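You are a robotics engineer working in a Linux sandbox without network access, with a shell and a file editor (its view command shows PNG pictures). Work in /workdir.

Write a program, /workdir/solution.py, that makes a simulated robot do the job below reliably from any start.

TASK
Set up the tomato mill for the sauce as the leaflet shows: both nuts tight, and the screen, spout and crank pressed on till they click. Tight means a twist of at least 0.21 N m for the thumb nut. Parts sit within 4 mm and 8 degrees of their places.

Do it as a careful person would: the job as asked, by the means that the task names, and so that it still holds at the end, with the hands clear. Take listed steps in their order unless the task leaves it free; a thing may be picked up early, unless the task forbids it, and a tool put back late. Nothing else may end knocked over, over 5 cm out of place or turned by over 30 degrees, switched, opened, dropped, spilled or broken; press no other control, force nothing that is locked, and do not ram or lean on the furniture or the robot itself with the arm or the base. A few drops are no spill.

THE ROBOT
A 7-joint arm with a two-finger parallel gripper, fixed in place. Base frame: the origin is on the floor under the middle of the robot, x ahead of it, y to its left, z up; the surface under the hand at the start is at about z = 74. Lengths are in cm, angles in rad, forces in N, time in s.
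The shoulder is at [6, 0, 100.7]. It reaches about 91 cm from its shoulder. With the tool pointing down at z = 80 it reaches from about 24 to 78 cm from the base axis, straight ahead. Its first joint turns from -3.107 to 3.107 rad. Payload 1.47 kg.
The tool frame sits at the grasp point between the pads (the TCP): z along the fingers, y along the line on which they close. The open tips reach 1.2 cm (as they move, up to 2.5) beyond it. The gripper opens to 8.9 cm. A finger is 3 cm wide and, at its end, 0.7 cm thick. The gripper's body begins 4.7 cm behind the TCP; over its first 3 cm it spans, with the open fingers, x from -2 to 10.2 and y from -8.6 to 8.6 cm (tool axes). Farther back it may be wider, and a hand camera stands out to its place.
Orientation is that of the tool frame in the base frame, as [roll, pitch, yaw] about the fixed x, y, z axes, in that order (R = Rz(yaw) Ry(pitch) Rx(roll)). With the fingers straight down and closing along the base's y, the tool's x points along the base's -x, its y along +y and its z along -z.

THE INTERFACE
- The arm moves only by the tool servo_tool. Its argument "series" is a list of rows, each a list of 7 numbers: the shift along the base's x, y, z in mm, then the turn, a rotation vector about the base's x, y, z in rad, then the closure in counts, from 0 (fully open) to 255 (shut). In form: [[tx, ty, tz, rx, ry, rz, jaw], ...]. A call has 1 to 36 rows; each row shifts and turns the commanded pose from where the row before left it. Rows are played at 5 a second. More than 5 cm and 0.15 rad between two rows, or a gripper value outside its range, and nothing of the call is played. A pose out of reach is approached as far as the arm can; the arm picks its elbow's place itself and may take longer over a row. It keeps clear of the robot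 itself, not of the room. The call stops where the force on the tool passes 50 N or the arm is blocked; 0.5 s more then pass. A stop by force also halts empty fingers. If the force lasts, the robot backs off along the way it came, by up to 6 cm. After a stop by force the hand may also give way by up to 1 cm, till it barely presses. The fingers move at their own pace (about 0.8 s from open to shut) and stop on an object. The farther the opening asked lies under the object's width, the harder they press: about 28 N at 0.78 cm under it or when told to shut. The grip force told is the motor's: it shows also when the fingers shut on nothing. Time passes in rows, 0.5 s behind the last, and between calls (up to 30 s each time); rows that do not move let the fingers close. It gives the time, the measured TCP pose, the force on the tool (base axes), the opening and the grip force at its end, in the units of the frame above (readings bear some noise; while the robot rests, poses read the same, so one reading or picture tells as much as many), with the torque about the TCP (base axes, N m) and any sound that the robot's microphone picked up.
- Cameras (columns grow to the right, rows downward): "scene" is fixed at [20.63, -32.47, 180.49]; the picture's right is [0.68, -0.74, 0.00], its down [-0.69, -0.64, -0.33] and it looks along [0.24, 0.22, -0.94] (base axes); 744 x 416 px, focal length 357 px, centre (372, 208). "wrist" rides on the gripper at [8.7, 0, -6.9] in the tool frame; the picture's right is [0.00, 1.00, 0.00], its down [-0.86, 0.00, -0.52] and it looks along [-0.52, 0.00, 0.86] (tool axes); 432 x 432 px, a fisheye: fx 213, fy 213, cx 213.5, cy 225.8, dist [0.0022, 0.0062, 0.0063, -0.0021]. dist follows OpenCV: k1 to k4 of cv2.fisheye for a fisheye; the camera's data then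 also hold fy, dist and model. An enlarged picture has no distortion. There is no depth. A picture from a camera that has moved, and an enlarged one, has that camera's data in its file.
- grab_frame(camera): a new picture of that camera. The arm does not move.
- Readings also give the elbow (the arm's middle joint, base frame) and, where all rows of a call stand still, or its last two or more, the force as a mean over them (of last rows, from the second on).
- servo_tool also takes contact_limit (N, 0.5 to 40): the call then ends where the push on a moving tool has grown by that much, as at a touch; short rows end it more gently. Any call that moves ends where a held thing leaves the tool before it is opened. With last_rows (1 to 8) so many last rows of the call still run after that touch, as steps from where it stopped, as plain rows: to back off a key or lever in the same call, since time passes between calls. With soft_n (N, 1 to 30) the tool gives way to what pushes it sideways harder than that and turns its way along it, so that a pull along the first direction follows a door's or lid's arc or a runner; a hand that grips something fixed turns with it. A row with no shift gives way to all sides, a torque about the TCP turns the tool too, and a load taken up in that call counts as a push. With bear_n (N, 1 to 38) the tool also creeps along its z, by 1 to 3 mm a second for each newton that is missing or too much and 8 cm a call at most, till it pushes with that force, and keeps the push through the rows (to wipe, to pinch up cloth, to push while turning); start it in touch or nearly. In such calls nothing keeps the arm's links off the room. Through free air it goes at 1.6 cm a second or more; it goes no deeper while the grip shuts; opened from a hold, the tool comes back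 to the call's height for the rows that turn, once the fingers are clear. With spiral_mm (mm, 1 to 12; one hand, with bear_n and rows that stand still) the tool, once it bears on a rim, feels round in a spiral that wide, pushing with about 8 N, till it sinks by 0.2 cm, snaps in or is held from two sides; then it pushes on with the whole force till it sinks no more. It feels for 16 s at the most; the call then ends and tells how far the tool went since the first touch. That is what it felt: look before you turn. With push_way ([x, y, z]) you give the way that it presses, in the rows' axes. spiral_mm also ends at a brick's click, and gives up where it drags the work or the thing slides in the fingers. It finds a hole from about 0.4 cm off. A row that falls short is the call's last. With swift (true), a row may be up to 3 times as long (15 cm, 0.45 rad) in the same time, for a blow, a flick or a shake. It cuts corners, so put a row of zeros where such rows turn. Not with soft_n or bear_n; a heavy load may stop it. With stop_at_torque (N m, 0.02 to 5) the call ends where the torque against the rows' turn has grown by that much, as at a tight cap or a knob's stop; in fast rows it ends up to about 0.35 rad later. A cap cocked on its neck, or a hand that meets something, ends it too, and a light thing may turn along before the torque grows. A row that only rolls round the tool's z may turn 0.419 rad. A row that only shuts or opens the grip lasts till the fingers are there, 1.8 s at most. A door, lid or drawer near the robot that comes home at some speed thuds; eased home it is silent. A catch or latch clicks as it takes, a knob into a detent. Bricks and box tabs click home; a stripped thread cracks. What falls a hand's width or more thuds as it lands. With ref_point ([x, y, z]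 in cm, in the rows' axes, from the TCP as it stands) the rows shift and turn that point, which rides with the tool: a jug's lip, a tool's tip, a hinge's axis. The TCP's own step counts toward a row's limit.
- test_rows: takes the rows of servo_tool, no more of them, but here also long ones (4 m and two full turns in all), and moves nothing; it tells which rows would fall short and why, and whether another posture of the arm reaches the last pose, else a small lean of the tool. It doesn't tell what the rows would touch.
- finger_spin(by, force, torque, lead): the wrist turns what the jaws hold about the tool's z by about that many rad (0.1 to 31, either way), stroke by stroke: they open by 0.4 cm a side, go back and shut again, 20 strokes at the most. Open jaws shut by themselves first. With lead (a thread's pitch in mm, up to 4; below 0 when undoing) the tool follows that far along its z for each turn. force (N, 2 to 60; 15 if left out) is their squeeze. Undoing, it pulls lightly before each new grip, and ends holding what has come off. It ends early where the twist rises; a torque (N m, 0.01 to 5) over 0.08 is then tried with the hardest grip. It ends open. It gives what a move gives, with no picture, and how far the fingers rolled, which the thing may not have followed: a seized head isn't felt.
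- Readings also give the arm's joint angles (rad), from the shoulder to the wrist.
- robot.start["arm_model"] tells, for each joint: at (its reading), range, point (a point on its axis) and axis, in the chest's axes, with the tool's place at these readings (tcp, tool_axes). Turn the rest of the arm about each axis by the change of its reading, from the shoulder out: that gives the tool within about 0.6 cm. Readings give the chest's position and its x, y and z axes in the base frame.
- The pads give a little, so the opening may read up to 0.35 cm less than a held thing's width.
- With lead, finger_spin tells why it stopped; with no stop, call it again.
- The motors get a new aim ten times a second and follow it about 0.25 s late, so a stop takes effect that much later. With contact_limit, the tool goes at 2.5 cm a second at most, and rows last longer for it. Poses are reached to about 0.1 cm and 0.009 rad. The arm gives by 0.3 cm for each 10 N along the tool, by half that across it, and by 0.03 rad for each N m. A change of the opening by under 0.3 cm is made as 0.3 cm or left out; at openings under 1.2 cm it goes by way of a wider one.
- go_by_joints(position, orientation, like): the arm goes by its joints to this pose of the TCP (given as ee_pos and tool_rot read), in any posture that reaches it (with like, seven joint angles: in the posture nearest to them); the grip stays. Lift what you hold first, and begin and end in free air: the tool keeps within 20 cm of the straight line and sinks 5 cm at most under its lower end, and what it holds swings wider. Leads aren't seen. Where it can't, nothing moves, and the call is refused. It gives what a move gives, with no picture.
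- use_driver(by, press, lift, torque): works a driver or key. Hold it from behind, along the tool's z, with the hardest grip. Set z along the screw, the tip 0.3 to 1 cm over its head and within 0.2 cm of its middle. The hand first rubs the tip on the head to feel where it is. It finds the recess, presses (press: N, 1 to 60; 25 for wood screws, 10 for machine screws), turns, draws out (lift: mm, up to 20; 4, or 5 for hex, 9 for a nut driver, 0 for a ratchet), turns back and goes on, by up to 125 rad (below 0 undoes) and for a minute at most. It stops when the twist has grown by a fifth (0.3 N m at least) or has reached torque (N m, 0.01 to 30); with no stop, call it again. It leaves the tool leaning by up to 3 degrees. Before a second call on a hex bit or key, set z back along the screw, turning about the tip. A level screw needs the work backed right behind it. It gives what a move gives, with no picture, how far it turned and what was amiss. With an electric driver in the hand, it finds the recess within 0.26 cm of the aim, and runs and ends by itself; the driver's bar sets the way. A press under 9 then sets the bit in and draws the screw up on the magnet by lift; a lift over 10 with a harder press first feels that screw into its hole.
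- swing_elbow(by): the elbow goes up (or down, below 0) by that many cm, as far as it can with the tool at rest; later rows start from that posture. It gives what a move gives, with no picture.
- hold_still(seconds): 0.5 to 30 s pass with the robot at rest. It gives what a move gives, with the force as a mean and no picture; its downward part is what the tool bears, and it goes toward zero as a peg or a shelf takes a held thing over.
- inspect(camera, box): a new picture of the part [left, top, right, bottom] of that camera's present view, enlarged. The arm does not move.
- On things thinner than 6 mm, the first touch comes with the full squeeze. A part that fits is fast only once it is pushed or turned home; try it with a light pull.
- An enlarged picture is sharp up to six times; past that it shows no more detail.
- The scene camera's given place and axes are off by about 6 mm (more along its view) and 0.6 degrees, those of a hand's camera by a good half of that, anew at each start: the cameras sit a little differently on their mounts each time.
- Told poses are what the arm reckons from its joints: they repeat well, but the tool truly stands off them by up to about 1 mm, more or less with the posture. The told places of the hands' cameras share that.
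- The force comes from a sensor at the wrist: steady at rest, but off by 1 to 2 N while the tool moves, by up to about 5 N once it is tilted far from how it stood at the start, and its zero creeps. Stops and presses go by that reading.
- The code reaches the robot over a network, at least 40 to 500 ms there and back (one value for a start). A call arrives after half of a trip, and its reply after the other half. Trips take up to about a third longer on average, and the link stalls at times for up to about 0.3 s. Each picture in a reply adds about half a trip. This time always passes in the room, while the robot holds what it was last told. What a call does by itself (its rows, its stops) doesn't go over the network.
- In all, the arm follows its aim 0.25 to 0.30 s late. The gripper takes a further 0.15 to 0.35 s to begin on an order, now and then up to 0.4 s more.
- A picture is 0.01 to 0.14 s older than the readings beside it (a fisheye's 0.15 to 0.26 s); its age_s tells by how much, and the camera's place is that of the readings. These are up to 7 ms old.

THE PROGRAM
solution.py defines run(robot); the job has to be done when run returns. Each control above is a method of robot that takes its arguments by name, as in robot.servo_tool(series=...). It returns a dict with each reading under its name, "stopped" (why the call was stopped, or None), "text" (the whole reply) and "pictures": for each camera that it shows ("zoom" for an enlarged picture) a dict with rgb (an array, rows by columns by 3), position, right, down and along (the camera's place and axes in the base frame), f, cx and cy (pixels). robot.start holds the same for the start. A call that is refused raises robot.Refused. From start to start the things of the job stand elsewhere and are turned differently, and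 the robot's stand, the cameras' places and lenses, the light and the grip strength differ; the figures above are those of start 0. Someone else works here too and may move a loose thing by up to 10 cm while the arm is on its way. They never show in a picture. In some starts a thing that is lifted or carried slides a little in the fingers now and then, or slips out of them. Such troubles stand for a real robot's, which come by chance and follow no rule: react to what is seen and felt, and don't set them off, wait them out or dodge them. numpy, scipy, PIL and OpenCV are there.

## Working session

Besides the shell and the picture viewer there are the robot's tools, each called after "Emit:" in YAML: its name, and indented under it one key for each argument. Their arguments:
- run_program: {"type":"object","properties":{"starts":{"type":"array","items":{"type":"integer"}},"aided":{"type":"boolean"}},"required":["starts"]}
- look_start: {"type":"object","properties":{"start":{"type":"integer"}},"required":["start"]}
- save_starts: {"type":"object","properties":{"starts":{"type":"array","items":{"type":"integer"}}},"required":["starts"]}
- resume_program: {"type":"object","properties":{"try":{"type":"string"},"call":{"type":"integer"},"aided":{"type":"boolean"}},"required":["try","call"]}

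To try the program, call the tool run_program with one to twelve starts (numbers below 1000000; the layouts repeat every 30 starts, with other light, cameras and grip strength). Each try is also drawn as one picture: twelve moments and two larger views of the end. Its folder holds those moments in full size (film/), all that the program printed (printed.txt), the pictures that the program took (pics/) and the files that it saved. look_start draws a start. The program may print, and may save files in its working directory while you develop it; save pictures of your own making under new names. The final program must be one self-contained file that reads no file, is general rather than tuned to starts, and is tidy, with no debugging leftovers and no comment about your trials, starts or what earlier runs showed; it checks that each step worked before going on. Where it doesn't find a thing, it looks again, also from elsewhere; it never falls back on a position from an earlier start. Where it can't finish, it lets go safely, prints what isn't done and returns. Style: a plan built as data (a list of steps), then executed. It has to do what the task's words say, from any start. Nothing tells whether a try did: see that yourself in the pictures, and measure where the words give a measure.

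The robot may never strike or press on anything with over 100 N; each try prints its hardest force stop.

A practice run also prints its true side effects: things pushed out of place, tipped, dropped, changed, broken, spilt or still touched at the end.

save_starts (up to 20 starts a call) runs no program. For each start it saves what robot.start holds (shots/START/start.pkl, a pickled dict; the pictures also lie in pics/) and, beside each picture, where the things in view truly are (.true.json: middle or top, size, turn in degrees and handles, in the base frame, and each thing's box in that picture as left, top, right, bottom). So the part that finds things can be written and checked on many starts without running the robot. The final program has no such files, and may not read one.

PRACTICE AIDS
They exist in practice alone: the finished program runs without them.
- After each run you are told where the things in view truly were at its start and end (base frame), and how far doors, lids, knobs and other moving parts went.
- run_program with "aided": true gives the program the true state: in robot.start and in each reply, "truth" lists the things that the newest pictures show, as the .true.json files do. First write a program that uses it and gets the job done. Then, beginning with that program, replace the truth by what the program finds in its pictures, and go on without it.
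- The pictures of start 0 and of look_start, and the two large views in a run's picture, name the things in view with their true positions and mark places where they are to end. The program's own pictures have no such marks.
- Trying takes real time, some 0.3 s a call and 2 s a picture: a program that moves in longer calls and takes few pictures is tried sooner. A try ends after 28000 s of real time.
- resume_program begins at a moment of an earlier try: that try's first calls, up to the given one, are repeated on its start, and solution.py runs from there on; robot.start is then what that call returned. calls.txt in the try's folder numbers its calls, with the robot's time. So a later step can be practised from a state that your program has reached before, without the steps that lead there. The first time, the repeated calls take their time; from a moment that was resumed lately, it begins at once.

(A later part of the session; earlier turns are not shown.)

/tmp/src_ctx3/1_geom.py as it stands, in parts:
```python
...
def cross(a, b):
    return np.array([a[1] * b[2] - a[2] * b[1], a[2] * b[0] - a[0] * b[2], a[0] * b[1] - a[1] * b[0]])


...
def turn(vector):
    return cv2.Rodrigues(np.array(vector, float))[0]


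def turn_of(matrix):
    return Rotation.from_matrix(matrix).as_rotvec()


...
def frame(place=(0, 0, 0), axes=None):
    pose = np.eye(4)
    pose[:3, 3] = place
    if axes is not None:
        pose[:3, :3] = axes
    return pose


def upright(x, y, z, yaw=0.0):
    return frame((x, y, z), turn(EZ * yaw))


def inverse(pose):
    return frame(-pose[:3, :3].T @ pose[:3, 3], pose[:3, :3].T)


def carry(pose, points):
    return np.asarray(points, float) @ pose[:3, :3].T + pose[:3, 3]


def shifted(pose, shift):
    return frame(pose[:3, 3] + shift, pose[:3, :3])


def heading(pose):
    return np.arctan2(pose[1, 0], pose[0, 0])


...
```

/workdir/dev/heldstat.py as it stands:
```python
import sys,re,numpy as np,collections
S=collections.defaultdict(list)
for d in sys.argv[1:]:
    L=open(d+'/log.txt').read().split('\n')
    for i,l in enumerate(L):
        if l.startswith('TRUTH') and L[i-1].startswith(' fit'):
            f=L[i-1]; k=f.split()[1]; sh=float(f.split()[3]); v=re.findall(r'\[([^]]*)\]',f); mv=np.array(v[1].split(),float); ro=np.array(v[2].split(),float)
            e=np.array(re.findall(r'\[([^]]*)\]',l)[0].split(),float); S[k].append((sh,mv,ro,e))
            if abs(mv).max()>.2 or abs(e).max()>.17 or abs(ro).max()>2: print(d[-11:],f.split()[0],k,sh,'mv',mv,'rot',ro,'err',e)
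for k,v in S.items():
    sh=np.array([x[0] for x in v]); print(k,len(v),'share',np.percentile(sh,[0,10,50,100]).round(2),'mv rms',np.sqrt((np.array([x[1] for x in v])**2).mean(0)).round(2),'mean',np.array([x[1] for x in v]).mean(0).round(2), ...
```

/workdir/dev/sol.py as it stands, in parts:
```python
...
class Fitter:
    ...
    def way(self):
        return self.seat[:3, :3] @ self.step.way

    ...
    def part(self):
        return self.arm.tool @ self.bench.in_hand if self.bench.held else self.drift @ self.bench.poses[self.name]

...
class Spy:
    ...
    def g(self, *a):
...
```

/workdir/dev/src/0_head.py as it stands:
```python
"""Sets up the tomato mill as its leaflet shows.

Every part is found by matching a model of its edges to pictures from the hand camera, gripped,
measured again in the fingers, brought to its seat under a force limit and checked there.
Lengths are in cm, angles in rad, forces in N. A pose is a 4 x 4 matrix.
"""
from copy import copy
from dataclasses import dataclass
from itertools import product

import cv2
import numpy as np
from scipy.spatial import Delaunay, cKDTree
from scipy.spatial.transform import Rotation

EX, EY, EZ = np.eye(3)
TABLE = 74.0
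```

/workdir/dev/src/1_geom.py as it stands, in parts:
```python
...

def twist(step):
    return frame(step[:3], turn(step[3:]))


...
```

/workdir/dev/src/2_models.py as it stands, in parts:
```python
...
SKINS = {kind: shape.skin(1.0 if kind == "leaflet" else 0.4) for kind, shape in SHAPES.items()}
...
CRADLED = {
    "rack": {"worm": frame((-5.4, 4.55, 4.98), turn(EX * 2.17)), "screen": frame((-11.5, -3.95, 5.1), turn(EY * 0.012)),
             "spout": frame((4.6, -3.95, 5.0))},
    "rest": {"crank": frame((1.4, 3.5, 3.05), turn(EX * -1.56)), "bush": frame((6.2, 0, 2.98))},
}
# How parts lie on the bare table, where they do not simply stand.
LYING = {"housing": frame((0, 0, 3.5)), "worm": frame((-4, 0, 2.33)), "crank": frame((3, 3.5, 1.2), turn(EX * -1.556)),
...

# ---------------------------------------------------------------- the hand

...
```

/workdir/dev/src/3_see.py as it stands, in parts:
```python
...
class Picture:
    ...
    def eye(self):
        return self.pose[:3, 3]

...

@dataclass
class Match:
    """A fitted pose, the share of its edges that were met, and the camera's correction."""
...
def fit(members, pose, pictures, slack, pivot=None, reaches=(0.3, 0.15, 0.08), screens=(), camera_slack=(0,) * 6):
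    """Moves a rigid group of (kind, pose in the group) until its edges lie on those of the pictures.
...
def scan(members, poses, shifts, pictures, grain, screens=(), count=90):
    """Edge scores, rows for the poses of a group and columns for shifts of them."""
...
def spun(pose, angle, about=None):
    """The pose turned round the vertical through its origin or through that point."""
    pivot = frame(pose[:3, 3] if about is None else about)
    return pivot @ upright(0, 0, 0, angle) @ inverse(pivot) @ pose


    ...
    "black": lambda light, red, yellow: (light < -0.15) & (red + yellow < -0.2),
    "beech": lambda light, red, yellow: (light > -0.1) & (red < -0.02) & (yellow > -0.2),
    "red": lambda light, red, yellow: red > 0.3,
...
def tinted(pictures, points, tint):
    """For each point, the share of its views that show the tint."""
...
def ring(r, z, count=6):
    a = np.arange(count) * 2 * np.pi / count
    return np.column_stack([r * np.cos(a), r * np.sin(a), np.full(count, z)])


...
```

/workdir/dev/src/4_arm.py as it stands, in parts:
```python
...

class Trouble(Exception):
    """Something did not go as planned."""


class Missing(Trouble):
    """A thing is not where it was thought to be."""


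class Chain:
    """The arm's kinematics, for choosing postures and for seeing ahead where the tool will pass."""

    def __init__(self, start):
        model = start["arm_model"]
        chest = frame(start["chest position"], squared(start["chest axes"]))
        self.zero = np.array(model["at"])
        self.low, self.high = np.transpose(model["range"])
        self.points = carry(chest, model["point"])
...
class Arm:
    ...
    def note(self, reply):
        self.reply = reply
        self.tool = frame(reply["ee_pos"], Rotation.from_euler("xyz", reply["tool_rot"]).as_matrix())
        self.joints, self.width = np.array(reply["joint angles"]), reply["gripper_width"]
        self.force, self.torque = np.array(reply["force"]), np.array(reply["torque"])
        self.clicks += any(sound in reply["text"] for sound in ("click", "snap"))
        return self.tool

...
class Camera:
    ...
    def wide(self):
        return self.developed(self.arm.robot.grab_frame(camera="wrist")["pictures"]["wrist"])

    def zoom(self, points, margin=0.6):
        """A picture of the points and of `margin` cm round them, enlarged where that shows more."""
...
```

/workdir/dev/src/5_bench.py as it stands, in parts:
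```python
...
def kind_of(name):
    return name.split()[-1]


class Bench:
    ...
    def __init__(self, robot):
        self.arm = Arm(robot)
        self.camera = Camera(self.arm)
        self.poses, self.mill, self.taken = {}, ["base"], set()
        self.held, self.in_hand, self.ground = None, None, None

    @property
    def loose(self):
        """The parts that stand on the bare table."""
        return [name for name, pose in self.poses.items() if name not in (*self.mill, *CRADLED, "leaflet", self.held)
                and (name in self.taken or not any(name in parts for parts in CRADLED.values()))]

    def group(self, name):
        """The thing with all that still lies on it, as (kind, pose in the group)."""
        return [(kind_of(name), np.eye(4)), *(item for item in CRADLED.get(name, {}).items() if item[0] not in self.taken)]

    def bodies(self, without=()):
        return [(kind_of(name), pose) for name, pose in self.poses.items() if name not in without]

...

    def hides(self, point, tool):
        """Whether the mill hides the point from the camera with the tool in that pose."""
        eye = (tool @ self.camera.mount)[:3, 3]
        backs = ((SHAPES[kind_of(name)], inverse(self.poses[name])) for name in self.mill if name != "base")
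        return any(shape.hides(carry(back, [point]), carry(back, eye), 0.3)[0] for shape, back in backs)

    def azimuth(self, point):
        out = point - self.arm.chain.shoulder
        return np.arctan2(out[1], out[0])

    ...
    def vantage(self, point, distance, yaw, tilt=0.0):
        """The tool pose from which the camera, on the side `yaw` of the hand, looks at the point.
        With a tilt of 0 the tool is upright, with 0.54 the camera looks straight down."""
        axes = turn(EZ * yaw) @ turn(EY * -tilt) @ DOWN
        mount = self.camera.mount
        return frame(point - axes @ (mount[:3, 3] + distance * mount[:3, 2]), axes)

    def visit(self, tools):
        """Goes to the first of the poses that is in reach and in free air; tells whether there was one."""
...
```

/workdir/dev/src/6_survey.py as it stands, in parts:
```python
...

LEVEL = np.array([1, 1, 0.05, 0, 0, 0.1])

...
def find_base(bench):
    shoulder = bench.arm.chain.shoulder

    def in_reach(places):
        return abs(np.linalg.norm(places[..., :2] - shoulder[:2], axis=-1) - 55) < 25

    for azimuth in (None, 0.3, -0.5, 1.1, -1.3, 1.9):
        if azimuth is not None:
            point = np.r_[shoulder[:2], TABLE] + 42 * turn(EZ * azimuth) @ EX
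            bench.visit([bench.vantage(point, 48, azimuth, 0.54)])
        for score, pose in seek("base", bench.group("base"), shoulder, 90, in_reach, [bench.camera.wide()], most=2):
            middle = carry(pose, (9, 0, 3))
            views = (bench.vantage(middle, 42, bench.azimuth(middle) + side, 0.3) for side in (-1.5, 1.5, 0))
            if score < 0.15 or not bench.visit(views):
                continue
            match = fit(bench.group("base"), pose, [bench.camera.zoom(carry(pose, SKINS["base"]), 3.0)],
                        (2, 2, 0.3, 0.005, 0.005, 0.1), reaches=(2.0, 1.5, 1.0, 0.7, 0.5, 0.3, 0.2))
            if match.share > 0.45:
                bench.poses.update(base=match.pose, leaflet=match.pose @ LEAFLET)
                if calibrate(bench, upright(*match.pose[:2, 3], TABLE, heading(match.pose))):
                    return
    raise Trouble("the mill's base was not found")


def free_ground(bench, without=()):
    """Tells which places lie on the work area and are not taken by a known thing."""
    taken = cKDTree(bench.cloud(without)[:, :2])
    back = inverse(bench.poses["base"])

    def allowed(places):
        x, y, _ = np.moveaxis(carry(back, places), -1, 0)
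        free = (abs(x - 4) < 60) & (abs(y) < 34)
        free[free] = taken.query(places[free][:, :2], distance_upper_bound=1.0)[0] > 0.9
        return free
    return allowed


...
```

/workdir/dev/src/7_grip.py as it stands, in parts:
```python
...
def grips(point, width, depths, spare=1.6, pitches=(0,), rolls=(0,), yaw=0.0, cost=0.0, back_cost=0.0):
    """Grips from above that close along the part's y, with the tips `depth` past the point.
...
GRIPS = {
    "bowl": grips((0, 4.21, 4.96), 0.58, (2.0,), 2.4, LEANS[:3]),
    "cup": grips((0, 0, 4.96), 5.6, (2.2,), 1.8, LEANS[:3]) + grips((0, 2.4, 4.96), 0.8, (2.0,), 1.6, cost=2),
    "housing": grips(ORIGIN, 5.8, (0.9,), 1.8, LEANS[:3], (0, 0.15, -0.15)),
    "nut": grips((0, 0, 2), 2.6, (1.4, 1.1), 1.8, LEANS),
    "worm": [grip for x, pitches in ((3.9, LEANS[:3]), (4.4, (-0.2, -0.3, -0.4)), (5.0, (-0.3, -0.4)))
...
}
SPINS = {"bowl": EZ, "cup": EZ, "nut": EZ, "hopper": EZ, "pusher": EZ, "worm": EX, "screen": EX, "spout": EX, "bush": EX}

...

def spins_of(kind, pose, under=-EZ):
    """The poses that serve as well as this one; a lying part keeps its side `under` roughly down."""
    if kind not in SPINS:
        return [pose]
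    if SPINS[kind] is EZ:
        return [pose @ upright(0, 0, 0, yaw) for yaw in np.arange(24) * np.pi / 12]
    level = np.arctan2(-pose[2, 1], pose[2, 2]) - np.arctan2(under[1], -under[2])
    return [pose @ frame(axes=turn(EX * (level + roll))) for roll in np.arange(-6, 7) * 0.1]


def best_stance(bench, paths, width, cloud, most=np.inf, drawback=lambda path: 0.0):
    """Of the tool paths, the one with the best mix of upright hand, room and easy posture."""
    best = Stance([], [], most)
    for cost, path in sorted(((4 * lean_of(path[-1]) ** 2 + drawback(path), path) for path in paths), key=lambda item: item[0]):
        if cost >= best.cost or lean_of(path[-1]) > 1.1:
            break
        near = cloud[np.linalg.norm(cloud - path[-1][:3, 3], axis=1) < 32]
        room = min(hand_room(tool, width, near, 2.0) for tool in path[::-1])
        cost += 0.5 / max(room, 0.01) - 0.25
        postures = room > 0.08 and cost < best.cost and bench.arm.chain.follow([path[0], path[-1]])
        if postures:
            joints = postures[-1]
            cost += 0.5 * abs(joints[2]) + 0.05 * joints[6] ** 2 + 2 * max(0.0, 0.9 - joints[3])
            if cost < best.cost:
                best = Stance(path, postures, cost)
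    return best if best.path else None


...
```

```bash
cd /workdir/dev; ./sumry ../runs/033_* | cut -c1-900; python3 heldstat.py ../runs/033_* | cut -c1-150; ./lg ../runs/033_start7/log.txt | tail -22 | cut -c1-220
```

```text
## ../runs/033_start10
bowl 0.92 [0 0.04 -0.04 0 0 1.84];cup 0.91 [0.05 0.02 -0.01 0 0 0.79];housing 0.73 [0.01 0.08 0.06 0 0 0];tw 0.35;far nut 0.72 [-0.02 0 0.12 0 0 0];tw 0.31;near nut 0.78 [-0.02 0.01 0.14 0 0 0];worm 0.77 [0.1 0.01 -0.08 2. 0 0];screen 0.78 [-0.01 0 0 0 0 0];spout 0.75 [0.04 -0.01 0.08 -0.11 0 0];bush 0.74 [0.07 0.04 -0.05 -0.11 0 0];crank 0.55 [0.07 0 0 0 0.01 0];hopper 0.88 [0.01 0.01 -0.11 0 0 2.09];pusher 0.49 [0.03 0 -0.02 0 0 -0.53];ALL DONE;
## ../runs/033_start11
bowl 0.90 [-0.09 -0.01 -0.04 0 0 1.04];cup 0.89 [-0.01 0.01 -0.01 0 0 -0.52];housing 0.87 [0.06 0.06 0.06 0 0 0];tw 0.33;far nut 0.73 [0.02 0 0.12 0 0 0];tw 0.38;near nut 0.71 [0.02 0.01 0.15 0 0 0];worm 0.74 [0.03 0.01 -0.08 1.96 0 0];screen 0.73 [-0.05 -0.01 -0.02 0 0 0];spout 0.68 [0.01 0 0.1 -0.2 0 0];bush 0.72 [0.07 -0.03 -0.05 0 0 0];crank 0.51 [0.06 0.01 -0.01 -0.02 0.01 0];hopper 0.84 [-0.01 0.04 -0.15 0 0 1.31];pusher 0.51 [0 0 -0.05 0 0 -0.53];ALL DONE;
## ../runs/033_start12
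TROUBLE ('the bowl is not where it was', 'bowl');bowl 0.87 [0.06 -0.01 -0.08 0 0 0.79];cup 0.84 [0.11 0.04 -0.07 0 0 -0.26];housing 0.85 [0.06 0.07 0.03 0 0 0];tw 0.46;far nut 0.69 [0.02 0 0.05 0 0 0];tw 0.32;near nut 0.75 [0 0.02 0.1 0 0 0];worm 0.72 [0.07 0.01 -0.06 1.88 0 -0.01];screen 0.72 [0 -0.02 0 -0.01 0 0];spout 0.78 [0.01 0 0.08 -0.19 0 0];bush 0.76 [0 -0.02 -0.04 -0.1 0 0];crank 0.51 [-0.03 0.03 -0.01 -0.01 0.01 0];hopper 0.82 [0.02 0.03 -0.06 0 0 1.31];pusher 0.44 [0.04 0.02 -0.04 0 0 -0.53];ALL DONE;
## ../runs/033_start13
bowl 0.94 [0.09 -0.01 -0.02 0 0 1.83];cup 0.84 [0.06 0.07 -0.09 0 0 0.52];housing 0.88 [-0.03 0.03 0.06 0 0 0];tw 0.36;far nut 0.76 [0.03 0.01 0.11 0 0 0];tw 0.37;near nut 0.79 [0.02 0 0.14 0 0 0];worm 0.77 [0.1 0.02 -0.07 1.95 0 -0.01];screen 0.75 [0.04 0 0.03 0 0 0];spout 0.76 [0.01 0 0.04 -0.1 0 0];bush 0.75 [0.05 -0.04 -0.05 -0.09 0 0]; REFUSED go_by_joints it found no way there; nothing moved;crank 0.58 [-0.03 0.01 -0.01 -0.01 0.01 0];hopper 0.86 [0.04 0.01 -0.05 0 0 2.09];pusher 0.48 [0.04 -0.01 -0.02 0 0 -1.31];ALL DONE;
## ../runs/033_start14
bowl 0.91 [-0.1 -0.02 -0.03 0 0 1.05];cup 0.89 [-0.04 -0.01 0 0 0 -0.26];housing 0.72 [0.03 0.06 0.05 0 0 0];tw 0.47;far nut 0.76 [-0.02 -0.01 0.1 0 0 0];tw 0.4;near nut 0.81 [-0.03 0 0.11 0 0 0];worm 0.76 [0.06 0 -0.08 1.89 0 -0.01];screen 0.77 [-0.02 0.01 -0.01 0 0 0];spout 0.72 [0.04 0 0.1 -0.2 0 0];bush 0.81 [-0.01 -0.04 -0.03 -0.1 0 0];PARKED crank [24.99 47.5 75.2] yaw 0.0;crank 0.52 [0.02 0.01 0.05 0.03 0 0];hopper 0.84 [0.03 0.06 -0.08 0 0 1.31];pusher 0.45 [-0.03 -0.01 -0.04 0 0 -0.26];ALL DONE;
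## ../runs/033_start15
bowl 0.91 [-0.04 0.06 -0.03 0 0 0.78];cup 0.89 [0.03 0.08 -0.03 0 0 -0.26];housing 0.73 [-0.04 0.07 0.07 0 0 0];tw 0.41;far nut 0.75 [-0.02 -0.01 0.13 0 0 0];tw 0.31;near nut 0.77 [-0.04 0 0.14 0 0 0];worm 0.76 [0.08 0.01 -0.08 2.27 0 0];screen 0.78 [-0.02 0 -0.01 0 0 0];spout 0.78 [0.03 0 0.07 0 0 0];bush 0.71 [0.07 -0.03 -0.06 -0.1 0 0]; REFUSED go_by_joints it found no way there; nothing moved;crank 0.56 [0.1 0 0 0 0 0];hopper 0.85 [0.02 0.05 -0.11 0 0 1.3];pusher 0.45 [0.04 0 -0.05 0 0 -0.78];ALL DONE;
## ../runs/033_start16
bowl 0.92 [-0.05 0.03 -0.06 0 0 1.57];cup 0.91 [0.07 0.03 -0.05 0 0 0.52];housing 0.87 [-0.04 0.11 0.06 0 0 0];tw 0.44;far nut 0.71 [0.02 0.01 0.11 0 0 0];tw 0.47;near nut 0.74 [0.02 0.02 0.13 0 0 0];worm 0.78 [0.06 -0.01 -0.09 2.28 0 -0.01];screen 0.79 [-0.05 -0.01 -0.03 0 0 0];spout 0.76 [0.02 0 0.08 -0.1 0 0];bush 0.75 [0.06 0.04 -0.05 -0.1 0 0];crank 0.57 [0.06 0.01 -0.02 -0.01 0.01 0];hopper 0.84 [0.02 0.05 -0.15 0 0 2.36];pusher 0.55 [0.06 -0.02 -0.01 0 0 -1.31];ALL DONE;
## ../runs/033_start7
bowl 0.91 [-0.11 0.04 -0.01 0 -0.01 1.05];cup 0.90 [0.04 0 -0.01 0 0 -0.26];housing 0.86 [0 0.09 0.07 0 0 0];tw 0.38;far nut 0.69 [0.03 -0.01 0.14 0 0 0]; #223 go_by t481 [26.32 55.09 97.51] F [-0.2 -0.3 0.3] T [0 -0.02 0] w 0.00 [1.19 0.4 0.04 1.49 -0.02 1.25 1.42] heard: thud | stopped: the held thing;TROUBLE the arm was stopped on its way: the held thing left the tool; the commanded pose is now the measured one;
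## ../runs/033_start8
bowl 0.93 [0.04 0.05 -0.02 0 0 0.78];cup 0.87 [0.02 -0.03 -0.01 0 0 -0.26];housing 0.76 [0.05 0.08 0.08 0 0 0];tw 0.35;far nut 0.72 [-0.01 0 0.13 0 0 0];tw 0.35;near nut 0.78 [-0.02 0.01 0.16 0 0 0];worm 0.79 [0.1 0 -0.08 2.01 0 0];screen 0.81 [-0.01 0 -0.01 0 0 0];spout 0.77 [0.03 0.01 0.07 -0.2 0 0];bush 0.75 [0.07 0.03 -0.05 -0.1 0 0];crank 0.56 [0.05 -0.03 0.01 0.01 0.01 0];hopper 0.88 [0.04 0.03 -0.08 0 0 1.31];pusher 0.49 [0.06 -0.02 -0.02 0 0 -1.31];ALL DONE;
## ../runs/033_start9
bowl 0.92 [-0.05 0.05 -0.01 0 0 1.83];cup 0.91 [0.04 0.03 -0.01 0 0 0.79];housing 0.88 [0.05 0.05 0.09 0 0 0];tw 0.45;far nut 0.71 [0.02 0 0.11 0 0 0];tw 0.36;near nut 0.82 [0.01 0.01 0.14 0 0 0];worm 0.79 [0.07 0.01 -0.09 2. 0 0];screen 0.76 [-0.02 -0.02 -0.02 0 0 0];spout 0.82 [0 -0.02 0.09 -0.3 0 0];bush 0.76 [0.07 0.05 -0.05 -0.1 0 0];crank 0.56 [0.01 0 -0.03 -0.03 0.01 0.01];hopper 0.87 [0.01 0.04 -0.13 0 0 2.09];pusher 0.55 [-0.01 -0.03 -0.04 0 0 -1.31];ALL DONE;
/033_start7 fit15 bowl 0.84 mv [-0.04 -0.02 -0.03] rot [-0.08  0.19 -0.02] err [ 0.21 -0.18 -0.03]
/033_start7 fit22 cup 0.74 mv [-0.01  0.05 -0.07] rot [0.17 0.16 0.  ] err [ 0.1  -0.22  0.02]
/033_start7 fit24 cup 0.78 mv [ 0.   -0.   -0.01] rot [0.07 0.01 0.  ] err [ 0.15 -0.18  0.01]
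/033_start7 fit29 housing 0.85 mv [-0.03  0.05  0.01] rot [ 0.03  0.35 -0.38] err [ 0.21 -0.09 -0.04]
/033_start7 fit31 housing 0.84 mv [ 0.  0. -0.] rot [-0.02 -0.02 -0.05] err [ 0.21 -0.19 -0.1 ]
/033_start7 fit36 nut 0.82 mv [-0.03  0.01 -0.02] rot [-0.03  0.67 -0.  ] err [ 0.22 -0.05  0.  ]
/033_start7 fit38 nut 0.8 mv [-0.01 -0.    0.01] rot [0.01 0.05 0.  ] err [ 0.21 -0.12 -0.05]
/033_start7 fit40 nut 0.79 mv [-0.01  0.01  0.01] rot [ 0.01  0.13 -0.  ] err [ 0.21 -0.16 -0.01]
/033_start9 fit78 screen 0.81 mv [0.   0.06 0.01] rot [ 0.02 -3.62 -0.1 ] err [-0.03  0.06 -0.1 ]
bowl 20 share [0.79 0.82 0.84 0.87] mv rms [0.06 0.03 0.02] mean [ 0.01  0.02 -0.01] err [0.07 0.07 0.03]
cup 20 share [0.67 0.7  0.74 0.79] mv rms [0.02 0.02 0.03] mean [ 0.    0.01 -0.02] err [0.05 0.08 0.03]
housing 20 share [0.69 0.72 0.78 0.87] mv rms [0.02 0.02 0.01] mean [-0.    0.   -0.01] err [0.08 0.06 0.07]
nut 57 share [0.71 0.78 0.83 0.91] mv rms [0.01 0.02 0.02] mean [-0.01  0.    0.01] err [0.06 0.06 0.04]
worm 27 share [0.7  0.73 0.77 0.8 ] mv rms [0.03 0.02 0.02] mean [-0.01  0.   -0.01] err [0.04 0.05 0.07]
screen 19 share [0.67 0.72 0.76 0.83] mv rms [0.02 0.04 0.03] mean [ 0.    0.01 -0.02] err [0.05 0.07 0.09]
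spout 9 share [0.77 0.77 0.8  0.85] mv rms [0.05 0.06 0.03] mean [ 0.   -0.03 -0.01] err [0.04 0.05 0.03]
bush 18 share [0.81 0.82 0.84 0.87] mv rms [0.01 0.03 0.03] mean [ 0.01  0.02 -0.02] err [0.05 0.04 0.04]
crank 19 share [0.59 0.64 0.85 0.91] mv rms [0.02 0.06 0.05] mean [-0.01  0.02 -0.03] err [0.04 0.04 0.04]
hopper 18 share [0.82 0.84 0.88 0.93] mv rms [0.06 0.02 0.03] mean [0.01 0.   0.  ] err [0.03 0.04 0.05]
pusher 27 share [0.57 0.61 0.67 0.72] mv rms [0.03 0.02 0.03] mean [-0.01  0.01  0.02] err [0.05 0.07 0.08]
 fit41 base+bowl+cup+housing share 0.79 [0.17 0.05 -0.12] yaw 0.2 moved [-0.04 0.05 -0.02] [0.09 -0.03 0.18] 0.2s
 fit42 nut share 0.69 [42.11 50.8 83.7] yaw -29.8 moved [0.03 -0.01 0.04] [0.01 0.05 -0.] 0.0s
CHECK far nut 0.693 [0.03 -0.01 0.14 0. 0. -0.]
TRUTH far nut err [0.21 -0.11 -0.] tilt 0 c [41.9, 50.9, 84.7]
== state 4 at call 210
== step near nut
 #211 servo t461 [42.12 50.76 94.81] F [-0.3 -0.2 0.] T [0.01 -0.05 0.] w 8.88 
 #212 go_by t463 [10.08 66.64 88.98] F [-0.5 -0.2 -0.4] T [0.01 -0.07 0.] w 8.88 [1.49 0.78 0.03 1.13 -0.02 1.23 -0.05] 
 #213 hold_ t464 [10.06 66.69 89.02] F [-0.4 -0.2 -0.3] T [0.01 -0.06 -0.01] w 8.88 
 fit43 nut share 0.90 [10.1 66.62 74.] yaw -0.0 moved [0.02 -0.07 -0.] 0.0s
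 #215 servo t467 [0.02 -0.07 -7.41] CL5 [10.09 66.66 81.61] F [-0.5 -0.1 -0.2] T [0.01 -0.08 0.] w 8.88 
 fit44 nut share 0.80 [10.13 66.58 74.] yaw 0.0 moved [0.03 -0.04 -0.] [0. 0. 0.01] 0.0s
 #217 servo t469 [10.09 66.65 81.66] F [-0.3 -0.2 -0.2] T [0.01 -0.04 0.] w 4.45 
 #218 servo t472 [0.03 -0.04 -4.5] CL5 [10.09 66.66 77.12] F [-0.3 -0.2 -0.2] T [0. -0.06 0.] w 4.45 
 #219 servo t474 [10.09 66.64 77.11] F [-0.4 -0.3 0.] T [0.01 -0.07 0.] w 2.80 
 #220 servo t475 [0. 0. 1.5] [10.08 66.63 78.72] F [-0.3 -0.1 -0.4] T [0. -0.06 0.] w 2.80 
 #221 servo t476 [0. 0. 4.5] [10.08 66.63 83.14] F [-0.3 -0.2 -0.6] T [0.01 -0.05 0.] w 2.80 
 #222 go_by t478 [10.13 66.66 96.05] F [-0.4 -0.1 -0.7] T [0. -0.07 -0.01] w 2.80 [1.47 0.77 0.07 0.94 -0.04 1.43 -0.04] 
 #223 go_by t481 [26.32 55.09 97.51] F [-0.2 -0.3 0.3] T [0. -0.02 0.] w 0.00 [1.19 0.4 0.04 1.49 -0.02 1.25 1.42] heard: thud | stopped: the held thing left the tool; the commanded pose is now the measured one
TROUBLE the arm was stopped on its way: the held thing left the tool; the commanded pose is now the measured one
 #224 hold_ t482 [26.63 55.14 97.64] F [-0.4 -0.2 -0.2] T [0.01 -0.07 -0.01] w 0.00 
== state t at call 225
```

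```bash
cd /workdir/dev; ls ../runs/033_start7/film; python3 - <<'E'
import cv2
a=cv2.imread('/workdir/runs/033_start7/trouble.jpg')[:, :432]; f=cv2.imread('/workdir/runs/033_start7/film.png'); print(f.shape)
h=f.shape[0]; g=f[int(h*0.55):]; g=cv2.resize(g,None,fx=1100/g.shape[1],fy=1100/g.shape[1],interpolation=cv2.INTER_AREA)
import numpy as np
H=max(g.shape[0],432); o=np.zeros((H,1532,3),np.uint8); o[:432,:432]=a; o[:g.shape[0],432:]=g; cv2.imwrite('/tmp/m0.png',o)
E
```

```text
00_0s.png
01_20s.png
02_38s.png
03_60s.png
04_135s.png
05_162s.png
06_202s.png
07_240s.png
08_281s.png
09_339s.png
10_424s.png
11_482s.png
(1000, 1280, 3)
```

View /tmp/m0.png

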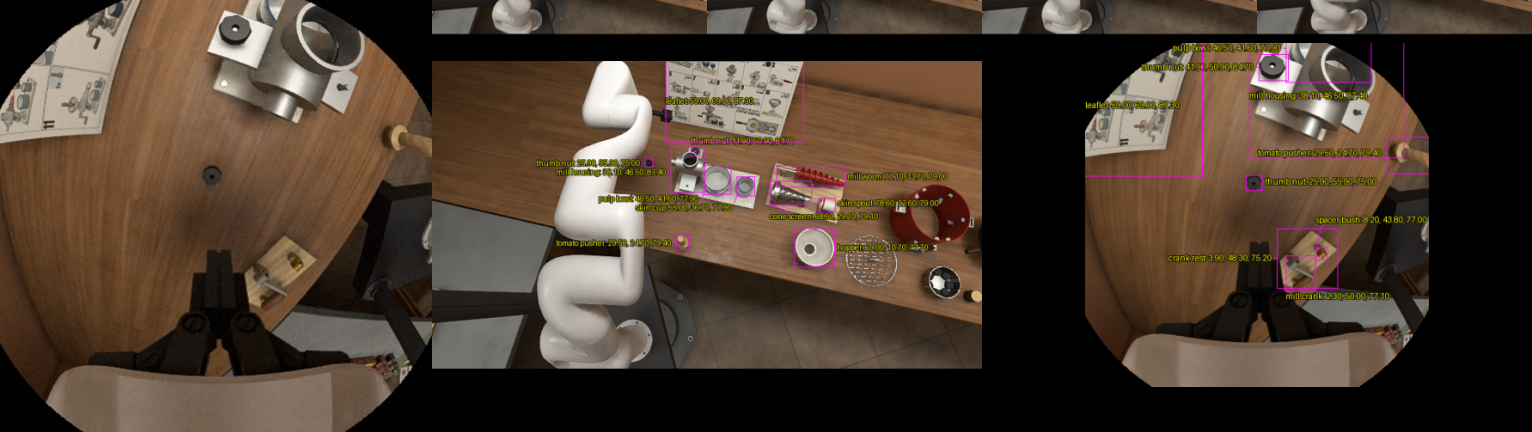

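```bash
cd /workdir/dev; cp -r src src_033; grep -h "heard" ../runs/03[23]*/log.txt | sed -E 's/.*(heard[^|]*).*/\1/' | sort | uniq -c; python3 - <<'E'
import re
# ---- models
p='src/2_models.py'; t=open(p).read()
a=t.index("# How parts lie on the bare table"); b=t.index("# ---------------------------------------------------------------- the hand")
t=t[:a].rstrip()+"\n\n\n"+t[b:]
open(p,'w').write(t)
# ---- see
p='src/3_see.py'; t=open(p).read()
a=t.index("@dataclass\nclass Look:")
t=t[:a]+'''def spine(axis, first, last):
    return np.outer(np.linspace(first, last, 5), axis)


def lying(near, far, axis=EX):
    """The pose of a turned part that rests on two (along, radius) points of its profile."""
    along, radius = np.add(near, far) / 2
    slope = np.arctan2(near[1] - far[1], far[0] - near[0])
    return frame(axes=turn(EY * slope)) @ frame((-along, 0, radius), turn(cross(axis, EX) * np.pi / 2))


@dataclass
class Look:
    """A way for a thing to rest on the table, and how to search for it: by its tint at some of its points,
    with that grain and in so many headings."""
    rest: np.ndarray
    tint: str
    spots: np.ndarray
    grain: float
    yaws: int = 1


STANDING = np.eye(4)
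X_UP, X_DOWN = turn(EY * -np.pi / 2), turn(EY * np.pi / 2)
# The usual way comes first.
LOOKS = {
    "base": [Look(frame((-9, 0, 0)), "white", np.array([(x, y, 1.2) for x in (8, 13, 19) for y in (-4, 0, 4)]), 0.7, 90)],
    "housing": [Look(frame((0, 0, 3.5)), "grey", np.array([(x, y, -2.9) for x in (-1.5, 1.5) for y in (-6.6, -5, 5, 6.6)]), 0.4, 60)],
    "rack": [Look(STANDING, "red", np.array([(x, 4.55, 5.5) for x in (-4, -2, 0, 2, 4, 6)]), 0.6, 90),
             Look(STANDING, "beech", np.array([(x, y, 0.65) for x in (-11, -4, 4, 11) for y in (1, 7)]), 0.6, 90)],
    "rest": [Look(STANDING, "beech", np.array([(-7, 3, 0.65), (-4, 3, 0.65), (-4, 0.5, 0.65), (4, 3, 0.65), (4, -3, 0.65),
                                               (7, -3, 0.65), (7, 3, 0.65)]), 0.5, 72)],
    "bowl": [Look(STANDING, "grey", ring(2.0, 4.9), 0.3)],
    "cup": [Look(STANDING, "grey", ring(1.2, 4.9), 0.25), Look(lying((1.6, 2.8), (4.96, 2.8), EZ), "steel", spine(EZ, 1, 4), 0.3, 36)],
    "hopper": [Look(STANDING, "white", ring(4.0, 7.0), 0.3), Look(lying((0, 2), (5.55, 6), EZ), "steel", ring(3.0, 5.0), 0.4, 48)],
    "pusher": [Look(STANDING, "beech", np.vstack([ring(1.6, 3.0), ring(0.4, 10.8, 3)]), 0.25),
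               Look(lying((3, 2.1), (10.3, 1.22), EZ), "beech", spine(EZ, 1, 10), 0.3, 60)],
    "nut": [Look(STANDING, "black", ring(0.8, 2.0), 0.2), Look(lying((0.5, 1.28), (1.6, 1.28), EZ), "black", ring(0.6, 1.0), 0.2, 24)],
    "worm": [Look(lying((0, 2.33), (8, 2.33)), "red", spine(EX, 1, 14), 0.4, 72)],
    "screen": [Look(lying((1.6, 3.4), (12.4, 1.39)), "steel", spine(EX, 1, 11), 0.35, 60)],
    "spout": [Look(lying((0, 1.8), (4.2, 1.8)), "white", spine(EX, 1.3, 3.8), 0.25, 36),
              Look(frame(axes=X_UP), "steel", ring(1.3, 4.2) @ X_UP, 0.25),
              Look(frame((0, 0, 4.2), X_DOWN), "steel", ring(1.3, -1.5) @ X_DOWN, 0.25)],
    "bush": [Look(lying((-0.75, 1.1), (0.75, 1.1)), "brass", spine(EX, -0.5, 0.5), 0.2, 18),
             Look(frame((0, 0, 0.75), X_UP), "brass", ring(0.85, 0.75) @ X_UP, 0.2)],
    "crank": [Look(frame((3, 3.5, 1.2), turn(EX * -1.556)), "steel", spine(EX, -1.7, -0.3), 0.3, 60)],
}


def seek(look, members, centre, radius, allowed, pictures, most=4):
    """The best distinct poses, with their scores, for a thing that rests at an allowed place round the centre."""
    step, middle = 1.1 * look.grain, inverse(look.rest)[:3, 3]
    line = np.arange(-(radius // step), radius // step + 1) * step
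    grid = np.stack(np.meshgrid(line + centre[0], line + centre[1], [0.0], indexing="ij"), -1)[:, :, 0]
    open_ground, heights = allowed(grid), carry(look.rest, look.spots)[:, 2].round(1)
    layers = {z: tinted(pictures, grid + (TABLE + z) * EZ, look.tint) for z in set(heights)}
    tiles = np.add.outer(1000 * (np.arange(len(line)) // 22), np.arange(len(line)) // 22)
    leads = []
    for yaw in np.arange(look.yaws) * 2 * np.pi / look.yaws:
        stand = upright(0, 0, TABLE, yaw) @ look.rest
        offsets = np.round(carry(stand, look.spots)[:, :2] / step).astype(int)
        colour = open_ground * np.mean([np.roll(layers[z], -offset, (0, 1)) for z, offset in zip(heights, offsets)], 0)
        good = colour > 0.4
        leads += [(colour[chosen], stand, grid[chosen]) for chosen in (good & (tiles == tile) for tile in np.unique(tiles[good]))]
    found = []
    for colour, stand, places in leads:
        scores = scan(members, [stand], places, pictures, look.grain)[0] * (0.5 + 0.5 * colour)
        found.append((scores.max(), shifted(stand, places[scores.argmax()])))
    best = []
    for score, pose in sorted(found, key=lambda item: -item[0]):
        if len(best) < most and all(apart(carry(pose, middle), carry(other, middle)) > 2 or angle_between(pose, other) > 0.5
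                                    for _, other in best):
            best.append((score, pose))
    return best
'''
t=t.replace('''    "beech": lambda''','''    "steel": lambda light, red, yellow: red + yellow < -0.2,
    "brass": lambda light, red, yellow: yellow - red > 0.25,
    "beech": lambda''')
open(p,'w').write(t)
p='src/1_geom.py'; t=open(p).read()
t=t.replace('''def twist(step):''','''def apart(a, b):
    """The level distance between two points."""
    return np.hypot(a[0] - b[0], a[1] - b[1])


def angle_between(pose, other):
    return np.linalg.norm(turn_of(pose[:3, :3] @ other[:3, :3].T))


def twist(step):''',1)
open(p,'w').write(t)
# ---- arm
p='src/4_arm.py'; t=open(p).read()
a=t.index("class Trouble"); b=t.index("class Chain")
t=t[:a]+'''class Trouble(Exception):
    """Something did not go as planned, maybe with a certain part."""

    def __init__(self, words, part=None):
        super().__init__(words)
        self.part = part


'''+t[b:]
t=t.replace('''        self.clicks += any(sound in reply["text"] for sound in ("click", "snap"))
''','''        heard = "".join(line for line in reply["text"].splitlines() if line.startswith("heard"))
        self.clicks += heard.count("click") + heard.count("snap") - heard.count("pop")
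''')
open(p,'w').write(t)
# ---- bench
p='src/5_bench.py'; t=open(p).read()
t=t.replace('''        self.poses, self.mill, self.taken = {}, ["base"], set()
        self.held, self.in_hand, self.ground = None, None, None
''','''        self.poses, self.mill, self.moved = {}, {"base"}, set()
        self.held, self.in_hand, self.grip, self.ground = None, None, None, None

    @property
    def holding(self):
        return bool(self.held) and self.arm.width > 0.5 * self.grip.width

    def holder_of(self, name):
        """The holder on which the part still lies, or None."""
        return next((holder for holder, parts in CRADLED.items() if name in parts and name not in self.moved), None)
''')
t=t.replace('''        return [name for name, pose in self.poses.items() if name not in (*self.mill, *CRADLED, "leaflet", self.held)
                and (name in self.taken or not any(name in parts for parts in CRADLED.values()))]''','''        return [name for name in self.poses if name not in (*self.mill, *CRADLED, "leaflet", self.held) and not self.holder_of(name)]''')
t=t.replace("self.taken","self.moved")
t=t.replace('''    def hides(self, point, tool):''','''    def match(self, name, guesses, pictures, slack, reaches):
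        """The best fit of the thing from any of the guesses; `slack` is in level axes with the thing's heading.
        The worm may have rolled any way."""
        rolls = np.arange(6) * np.pi / 3 if name == "worm" else [0]
        return max((fit(self.group(name), pose @ frame(axes=turn(EX * roll)), pictures, np.add(slack, (0, 0, 0, len(rolls) > 1, 0, 0)),
                        upright(*pose[:3, 3], heading(pose)), reaches, self.bodies([name]))
                    for pose, roll in product(guesses, rolls)), key=share_of)

    def hides(self, point, tool):''',1)
open(p,'w').write(t)
# ---- survey
p='src/6_survey.py'; t=open(p).read()
t=t.replace('''LEVEL = np.array([1, 1, 0.05, 0, 0, 0.1])''','''LEVEL, ANYHOW = (1, 1, 0.05, 0, 0, 0.1), (1, 1, 0.5, 0.08, 0.08, 0.15)''')
t=t.replace('''seek("base", bench.group("base")''','''seek(LOOKS["base"][0], bench.group("base")''')
a=t.index("def free_ground")
t=t[:a]+'''def free_ground(bench, level):
    """Tells which places lie on the work area and are not taken by a known thing that reaches over the level."""
    cloud = bench.cloud()
    taken, back = cKDTree(cloud[cloud[:, 2] > level, :2]), inverse(bench.poses["base"])

    def allowed(places):
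        x, y, _ = np.moveaxis(carry(back, places), -1, 0)
        free = (abs(x - 4) < 60) & (abs(y) < 34)
        free[free] = taken.query(places[free][:, :2], distance_upper_bound=1.0)[0] > 0.9
        return free
    return allowed


def overview(bench, points, sides, distance=44):
    """Wide pictures straight down on the points."""
    return [bench.camera.wide() for point in points
            if bench.visit(bench.vantage(point, distance, bench.azimuth(point) + side, 0.5) for side in sides)]


def middle_of(name, pose):
    return carry(pose, SKINS[kind_of(name)].mean(0))


def confirm(bench, name, guesses):
    """Takes a close look at a place where the thing may be in one of those poses; records it if it is.
    One that has moved may lie anyhow, and is looked at from two sides."""
    members, moved = bench.group(name), name in bench.moved
    points = np.vstack([carry(pose @ place, SKINS[kind][::3]) for pose in guesses for kind, place in members])
    middle, pictures = points.mean(0), []
    for side in (1.2, -1.2, 0):
        views = (bench.vantage(middle, distance, bench.azimuth(middle) + side, tilt) for distance, tilt in product((32, 38), (0.25, 0.55)))
        if len(pictures) <= moved and bench.visit(views):
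            pictures.append(bench.camera.zoom(points, 2.0))
    match = bench.match(name, guesses, pictures, ANYHOW if moved else LEVEL, (0.9, 0.6, 0.4, 0.25, 0.15))
    if match.share > 0.45:
        bench.poses.update({name: match.pose, **{part: match.pose @ place for part, place in members[1:]}})
    return match.share > 0.45


def search(bench, name, centre, radius, pictures):
    """Follows up the places where the pictures may show the thing; tells whether it was found.
    One that has moved may have toppled, or have landed on something low."""
    moved = name in bench.moved
    allowed = free_ground(bench, TABLE + 1.8 if moved else 0)
    leads = [lead for look in LOOKS[kind_of(name)][:None if moved else 1]
             for lead in seek(look, bench.group(name), centre, radius, allowed, pictures)]
    poses = [pose for score, pose in sorted(leads, key=lambda lead: -lead[0]) if score > 0.12]
    while poses:
        near = [apart(middle_of(name, pose), middle_of(name, poses[0])) < 3 for pose in poses]
        guesses = list(compress(poses, near))
        guesses += [spun(poses[0], np.pi)] * (name == "housing")
        if confirm(bench, name, [shifted(pose, rise * EZ) for rise in (0, 1.3, 2.6)[:None if moved else 1] for pose in guesses]):
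            return True
        poses = list(compress(poses, np.logical_not(near)))
    return False


def survey(bench, names):
    """Finds the named things anywhere on the work area, from other sides if need be."""
    base = bench.poses["base"]
    for sides, stations in (((0, 0.5, -0.5), ((-30, -8), (3, -8), (36, -8))),
                            ((1.6, -1.6), ((-36, 5), (-14, -14), (20, -14), (42, 0))),
                            ((-1.6, 1.6), ((-42, -10), (-22, 10), (3, -16), (8, 12), (36, 8)))):
        pictures = overview(bench, carry(base, [(x, y, 0) for x, y in stations]), sides)
        names = [name for name in names if not (pictures and search(bench, name, carry(base, (4, 0, 0)), 68, pictures))]
        if not names:
            return
    raise Trouble("not found: " + ", ".join(names), names[0])


def look_again(bench, name, place=None, others=()):
    """Finds a thing that may have moved: where it was or in the other poses, then round the place, then anywhere."""
    holder = bench.holder_of(name)
    if holder:
        before = bench.poses[name]
        look_again(bench, holder)
        if apart(before[:3, 3], bench.poses[name][:3, 3]) > 0.6:
            return
    bench.moved.add(name)
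    last = [bench.poses.pop(name)] if name in bench.poses else []
    if place is None and last:
        place = middle_of(name, last[0])
    if place is not None:
        for guesses in (others, last):
            if any(apart(middle_of(name, pose), place) < 10 for pose in guesses) and confirm(bench, name, guesses):
                return
        pictures = overview(bench, [np.r_[place[:2], TABLE]], (0, 0.8, -0.8), 36)
        if pictures and search(bench, name, place, 14, pictures):
            return
    survey(bench, [name])
'''
open(p,'w').write(t)
p='src/0_head.py'; t=open(p).read(); t=t.replace("import product","import compress, product"); open(p,'w').write(t)
# ---- grips
p='src/7_grip.py'; t=open(p).read()
t=t.replace('''SPINS = {''','''# Slanted grips, in which a part that has toppled is set right.
for _kind, _more in {
    "cup": grips((0, 0, 3.5), 5.6, (1.0,), 1.8, (0.65, 0.8, 0.95)),
    "nut": grips((0, 0, 1.3), 2.6, (0.15,), 1.8, (0.8, 0.9)),
    "spout": grips((2.1, 0, 0), 3.6, (0.6,), 1.4, (0.8, -0.8)),
    "bush": [grip for side in (-1, 1) for grip in grips((side * 0.42, 0, 0.75), 2.2, (0.0,), 1.4, (side * 0.8,))],
    "hopper": grips((0, 5.72, 7.4), 0.56, (1.6,), 1.8, (0.45, -0.45)),
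    "pusher": grips((0, 0, 8.5), 2.38, (0.3,), 2.0, (0.85, 1.0)),
}.items():
    GRIPS[_kind] += _more
SPINS = {''')
a=t.index("def spins_of"); b=t.index("def best_stance")
t=t[:a]+'''def spins_of(kind, pose, under):
    """The poses that serve as well as this one; a lying part keeps its side `under` roughly down."""
    if kind not in SPINS:
        return [pose]
    axis, down = SPINS[kind], -pose[2, :3]
    if abs(axis @ down) > 0.5:
        angles = np.arange(24) * np.pi / 12
    else:
        angles = np.arctan2(axis @ cross(under, down), cross(axis, under) @ cross(axis, down)) + np.arange(-6, 7) * 0.1
    return [pose @ frame(axes=turn(axis * angle)) for angle in angles]


'''+t[b:]
open(p,'w').write(t)
E
python3 - <<'E'
exec(open('/workdir/dev/src/0_head.py').read()+open('/workdir/dev/src/1_geom.py').read())
for p in (0.8,-0.8): print(p, (turn(EY*p)@np.diag([1.,-1,-1]))[:,2])
E
```

```text
     24 heard: snap
     20 heard: snap 
      1 heard: thud 
0.8 [-0.71735609  0.         -0.69670671]
-0.8 [ 0.71735609  0.         -0.69670671]
```

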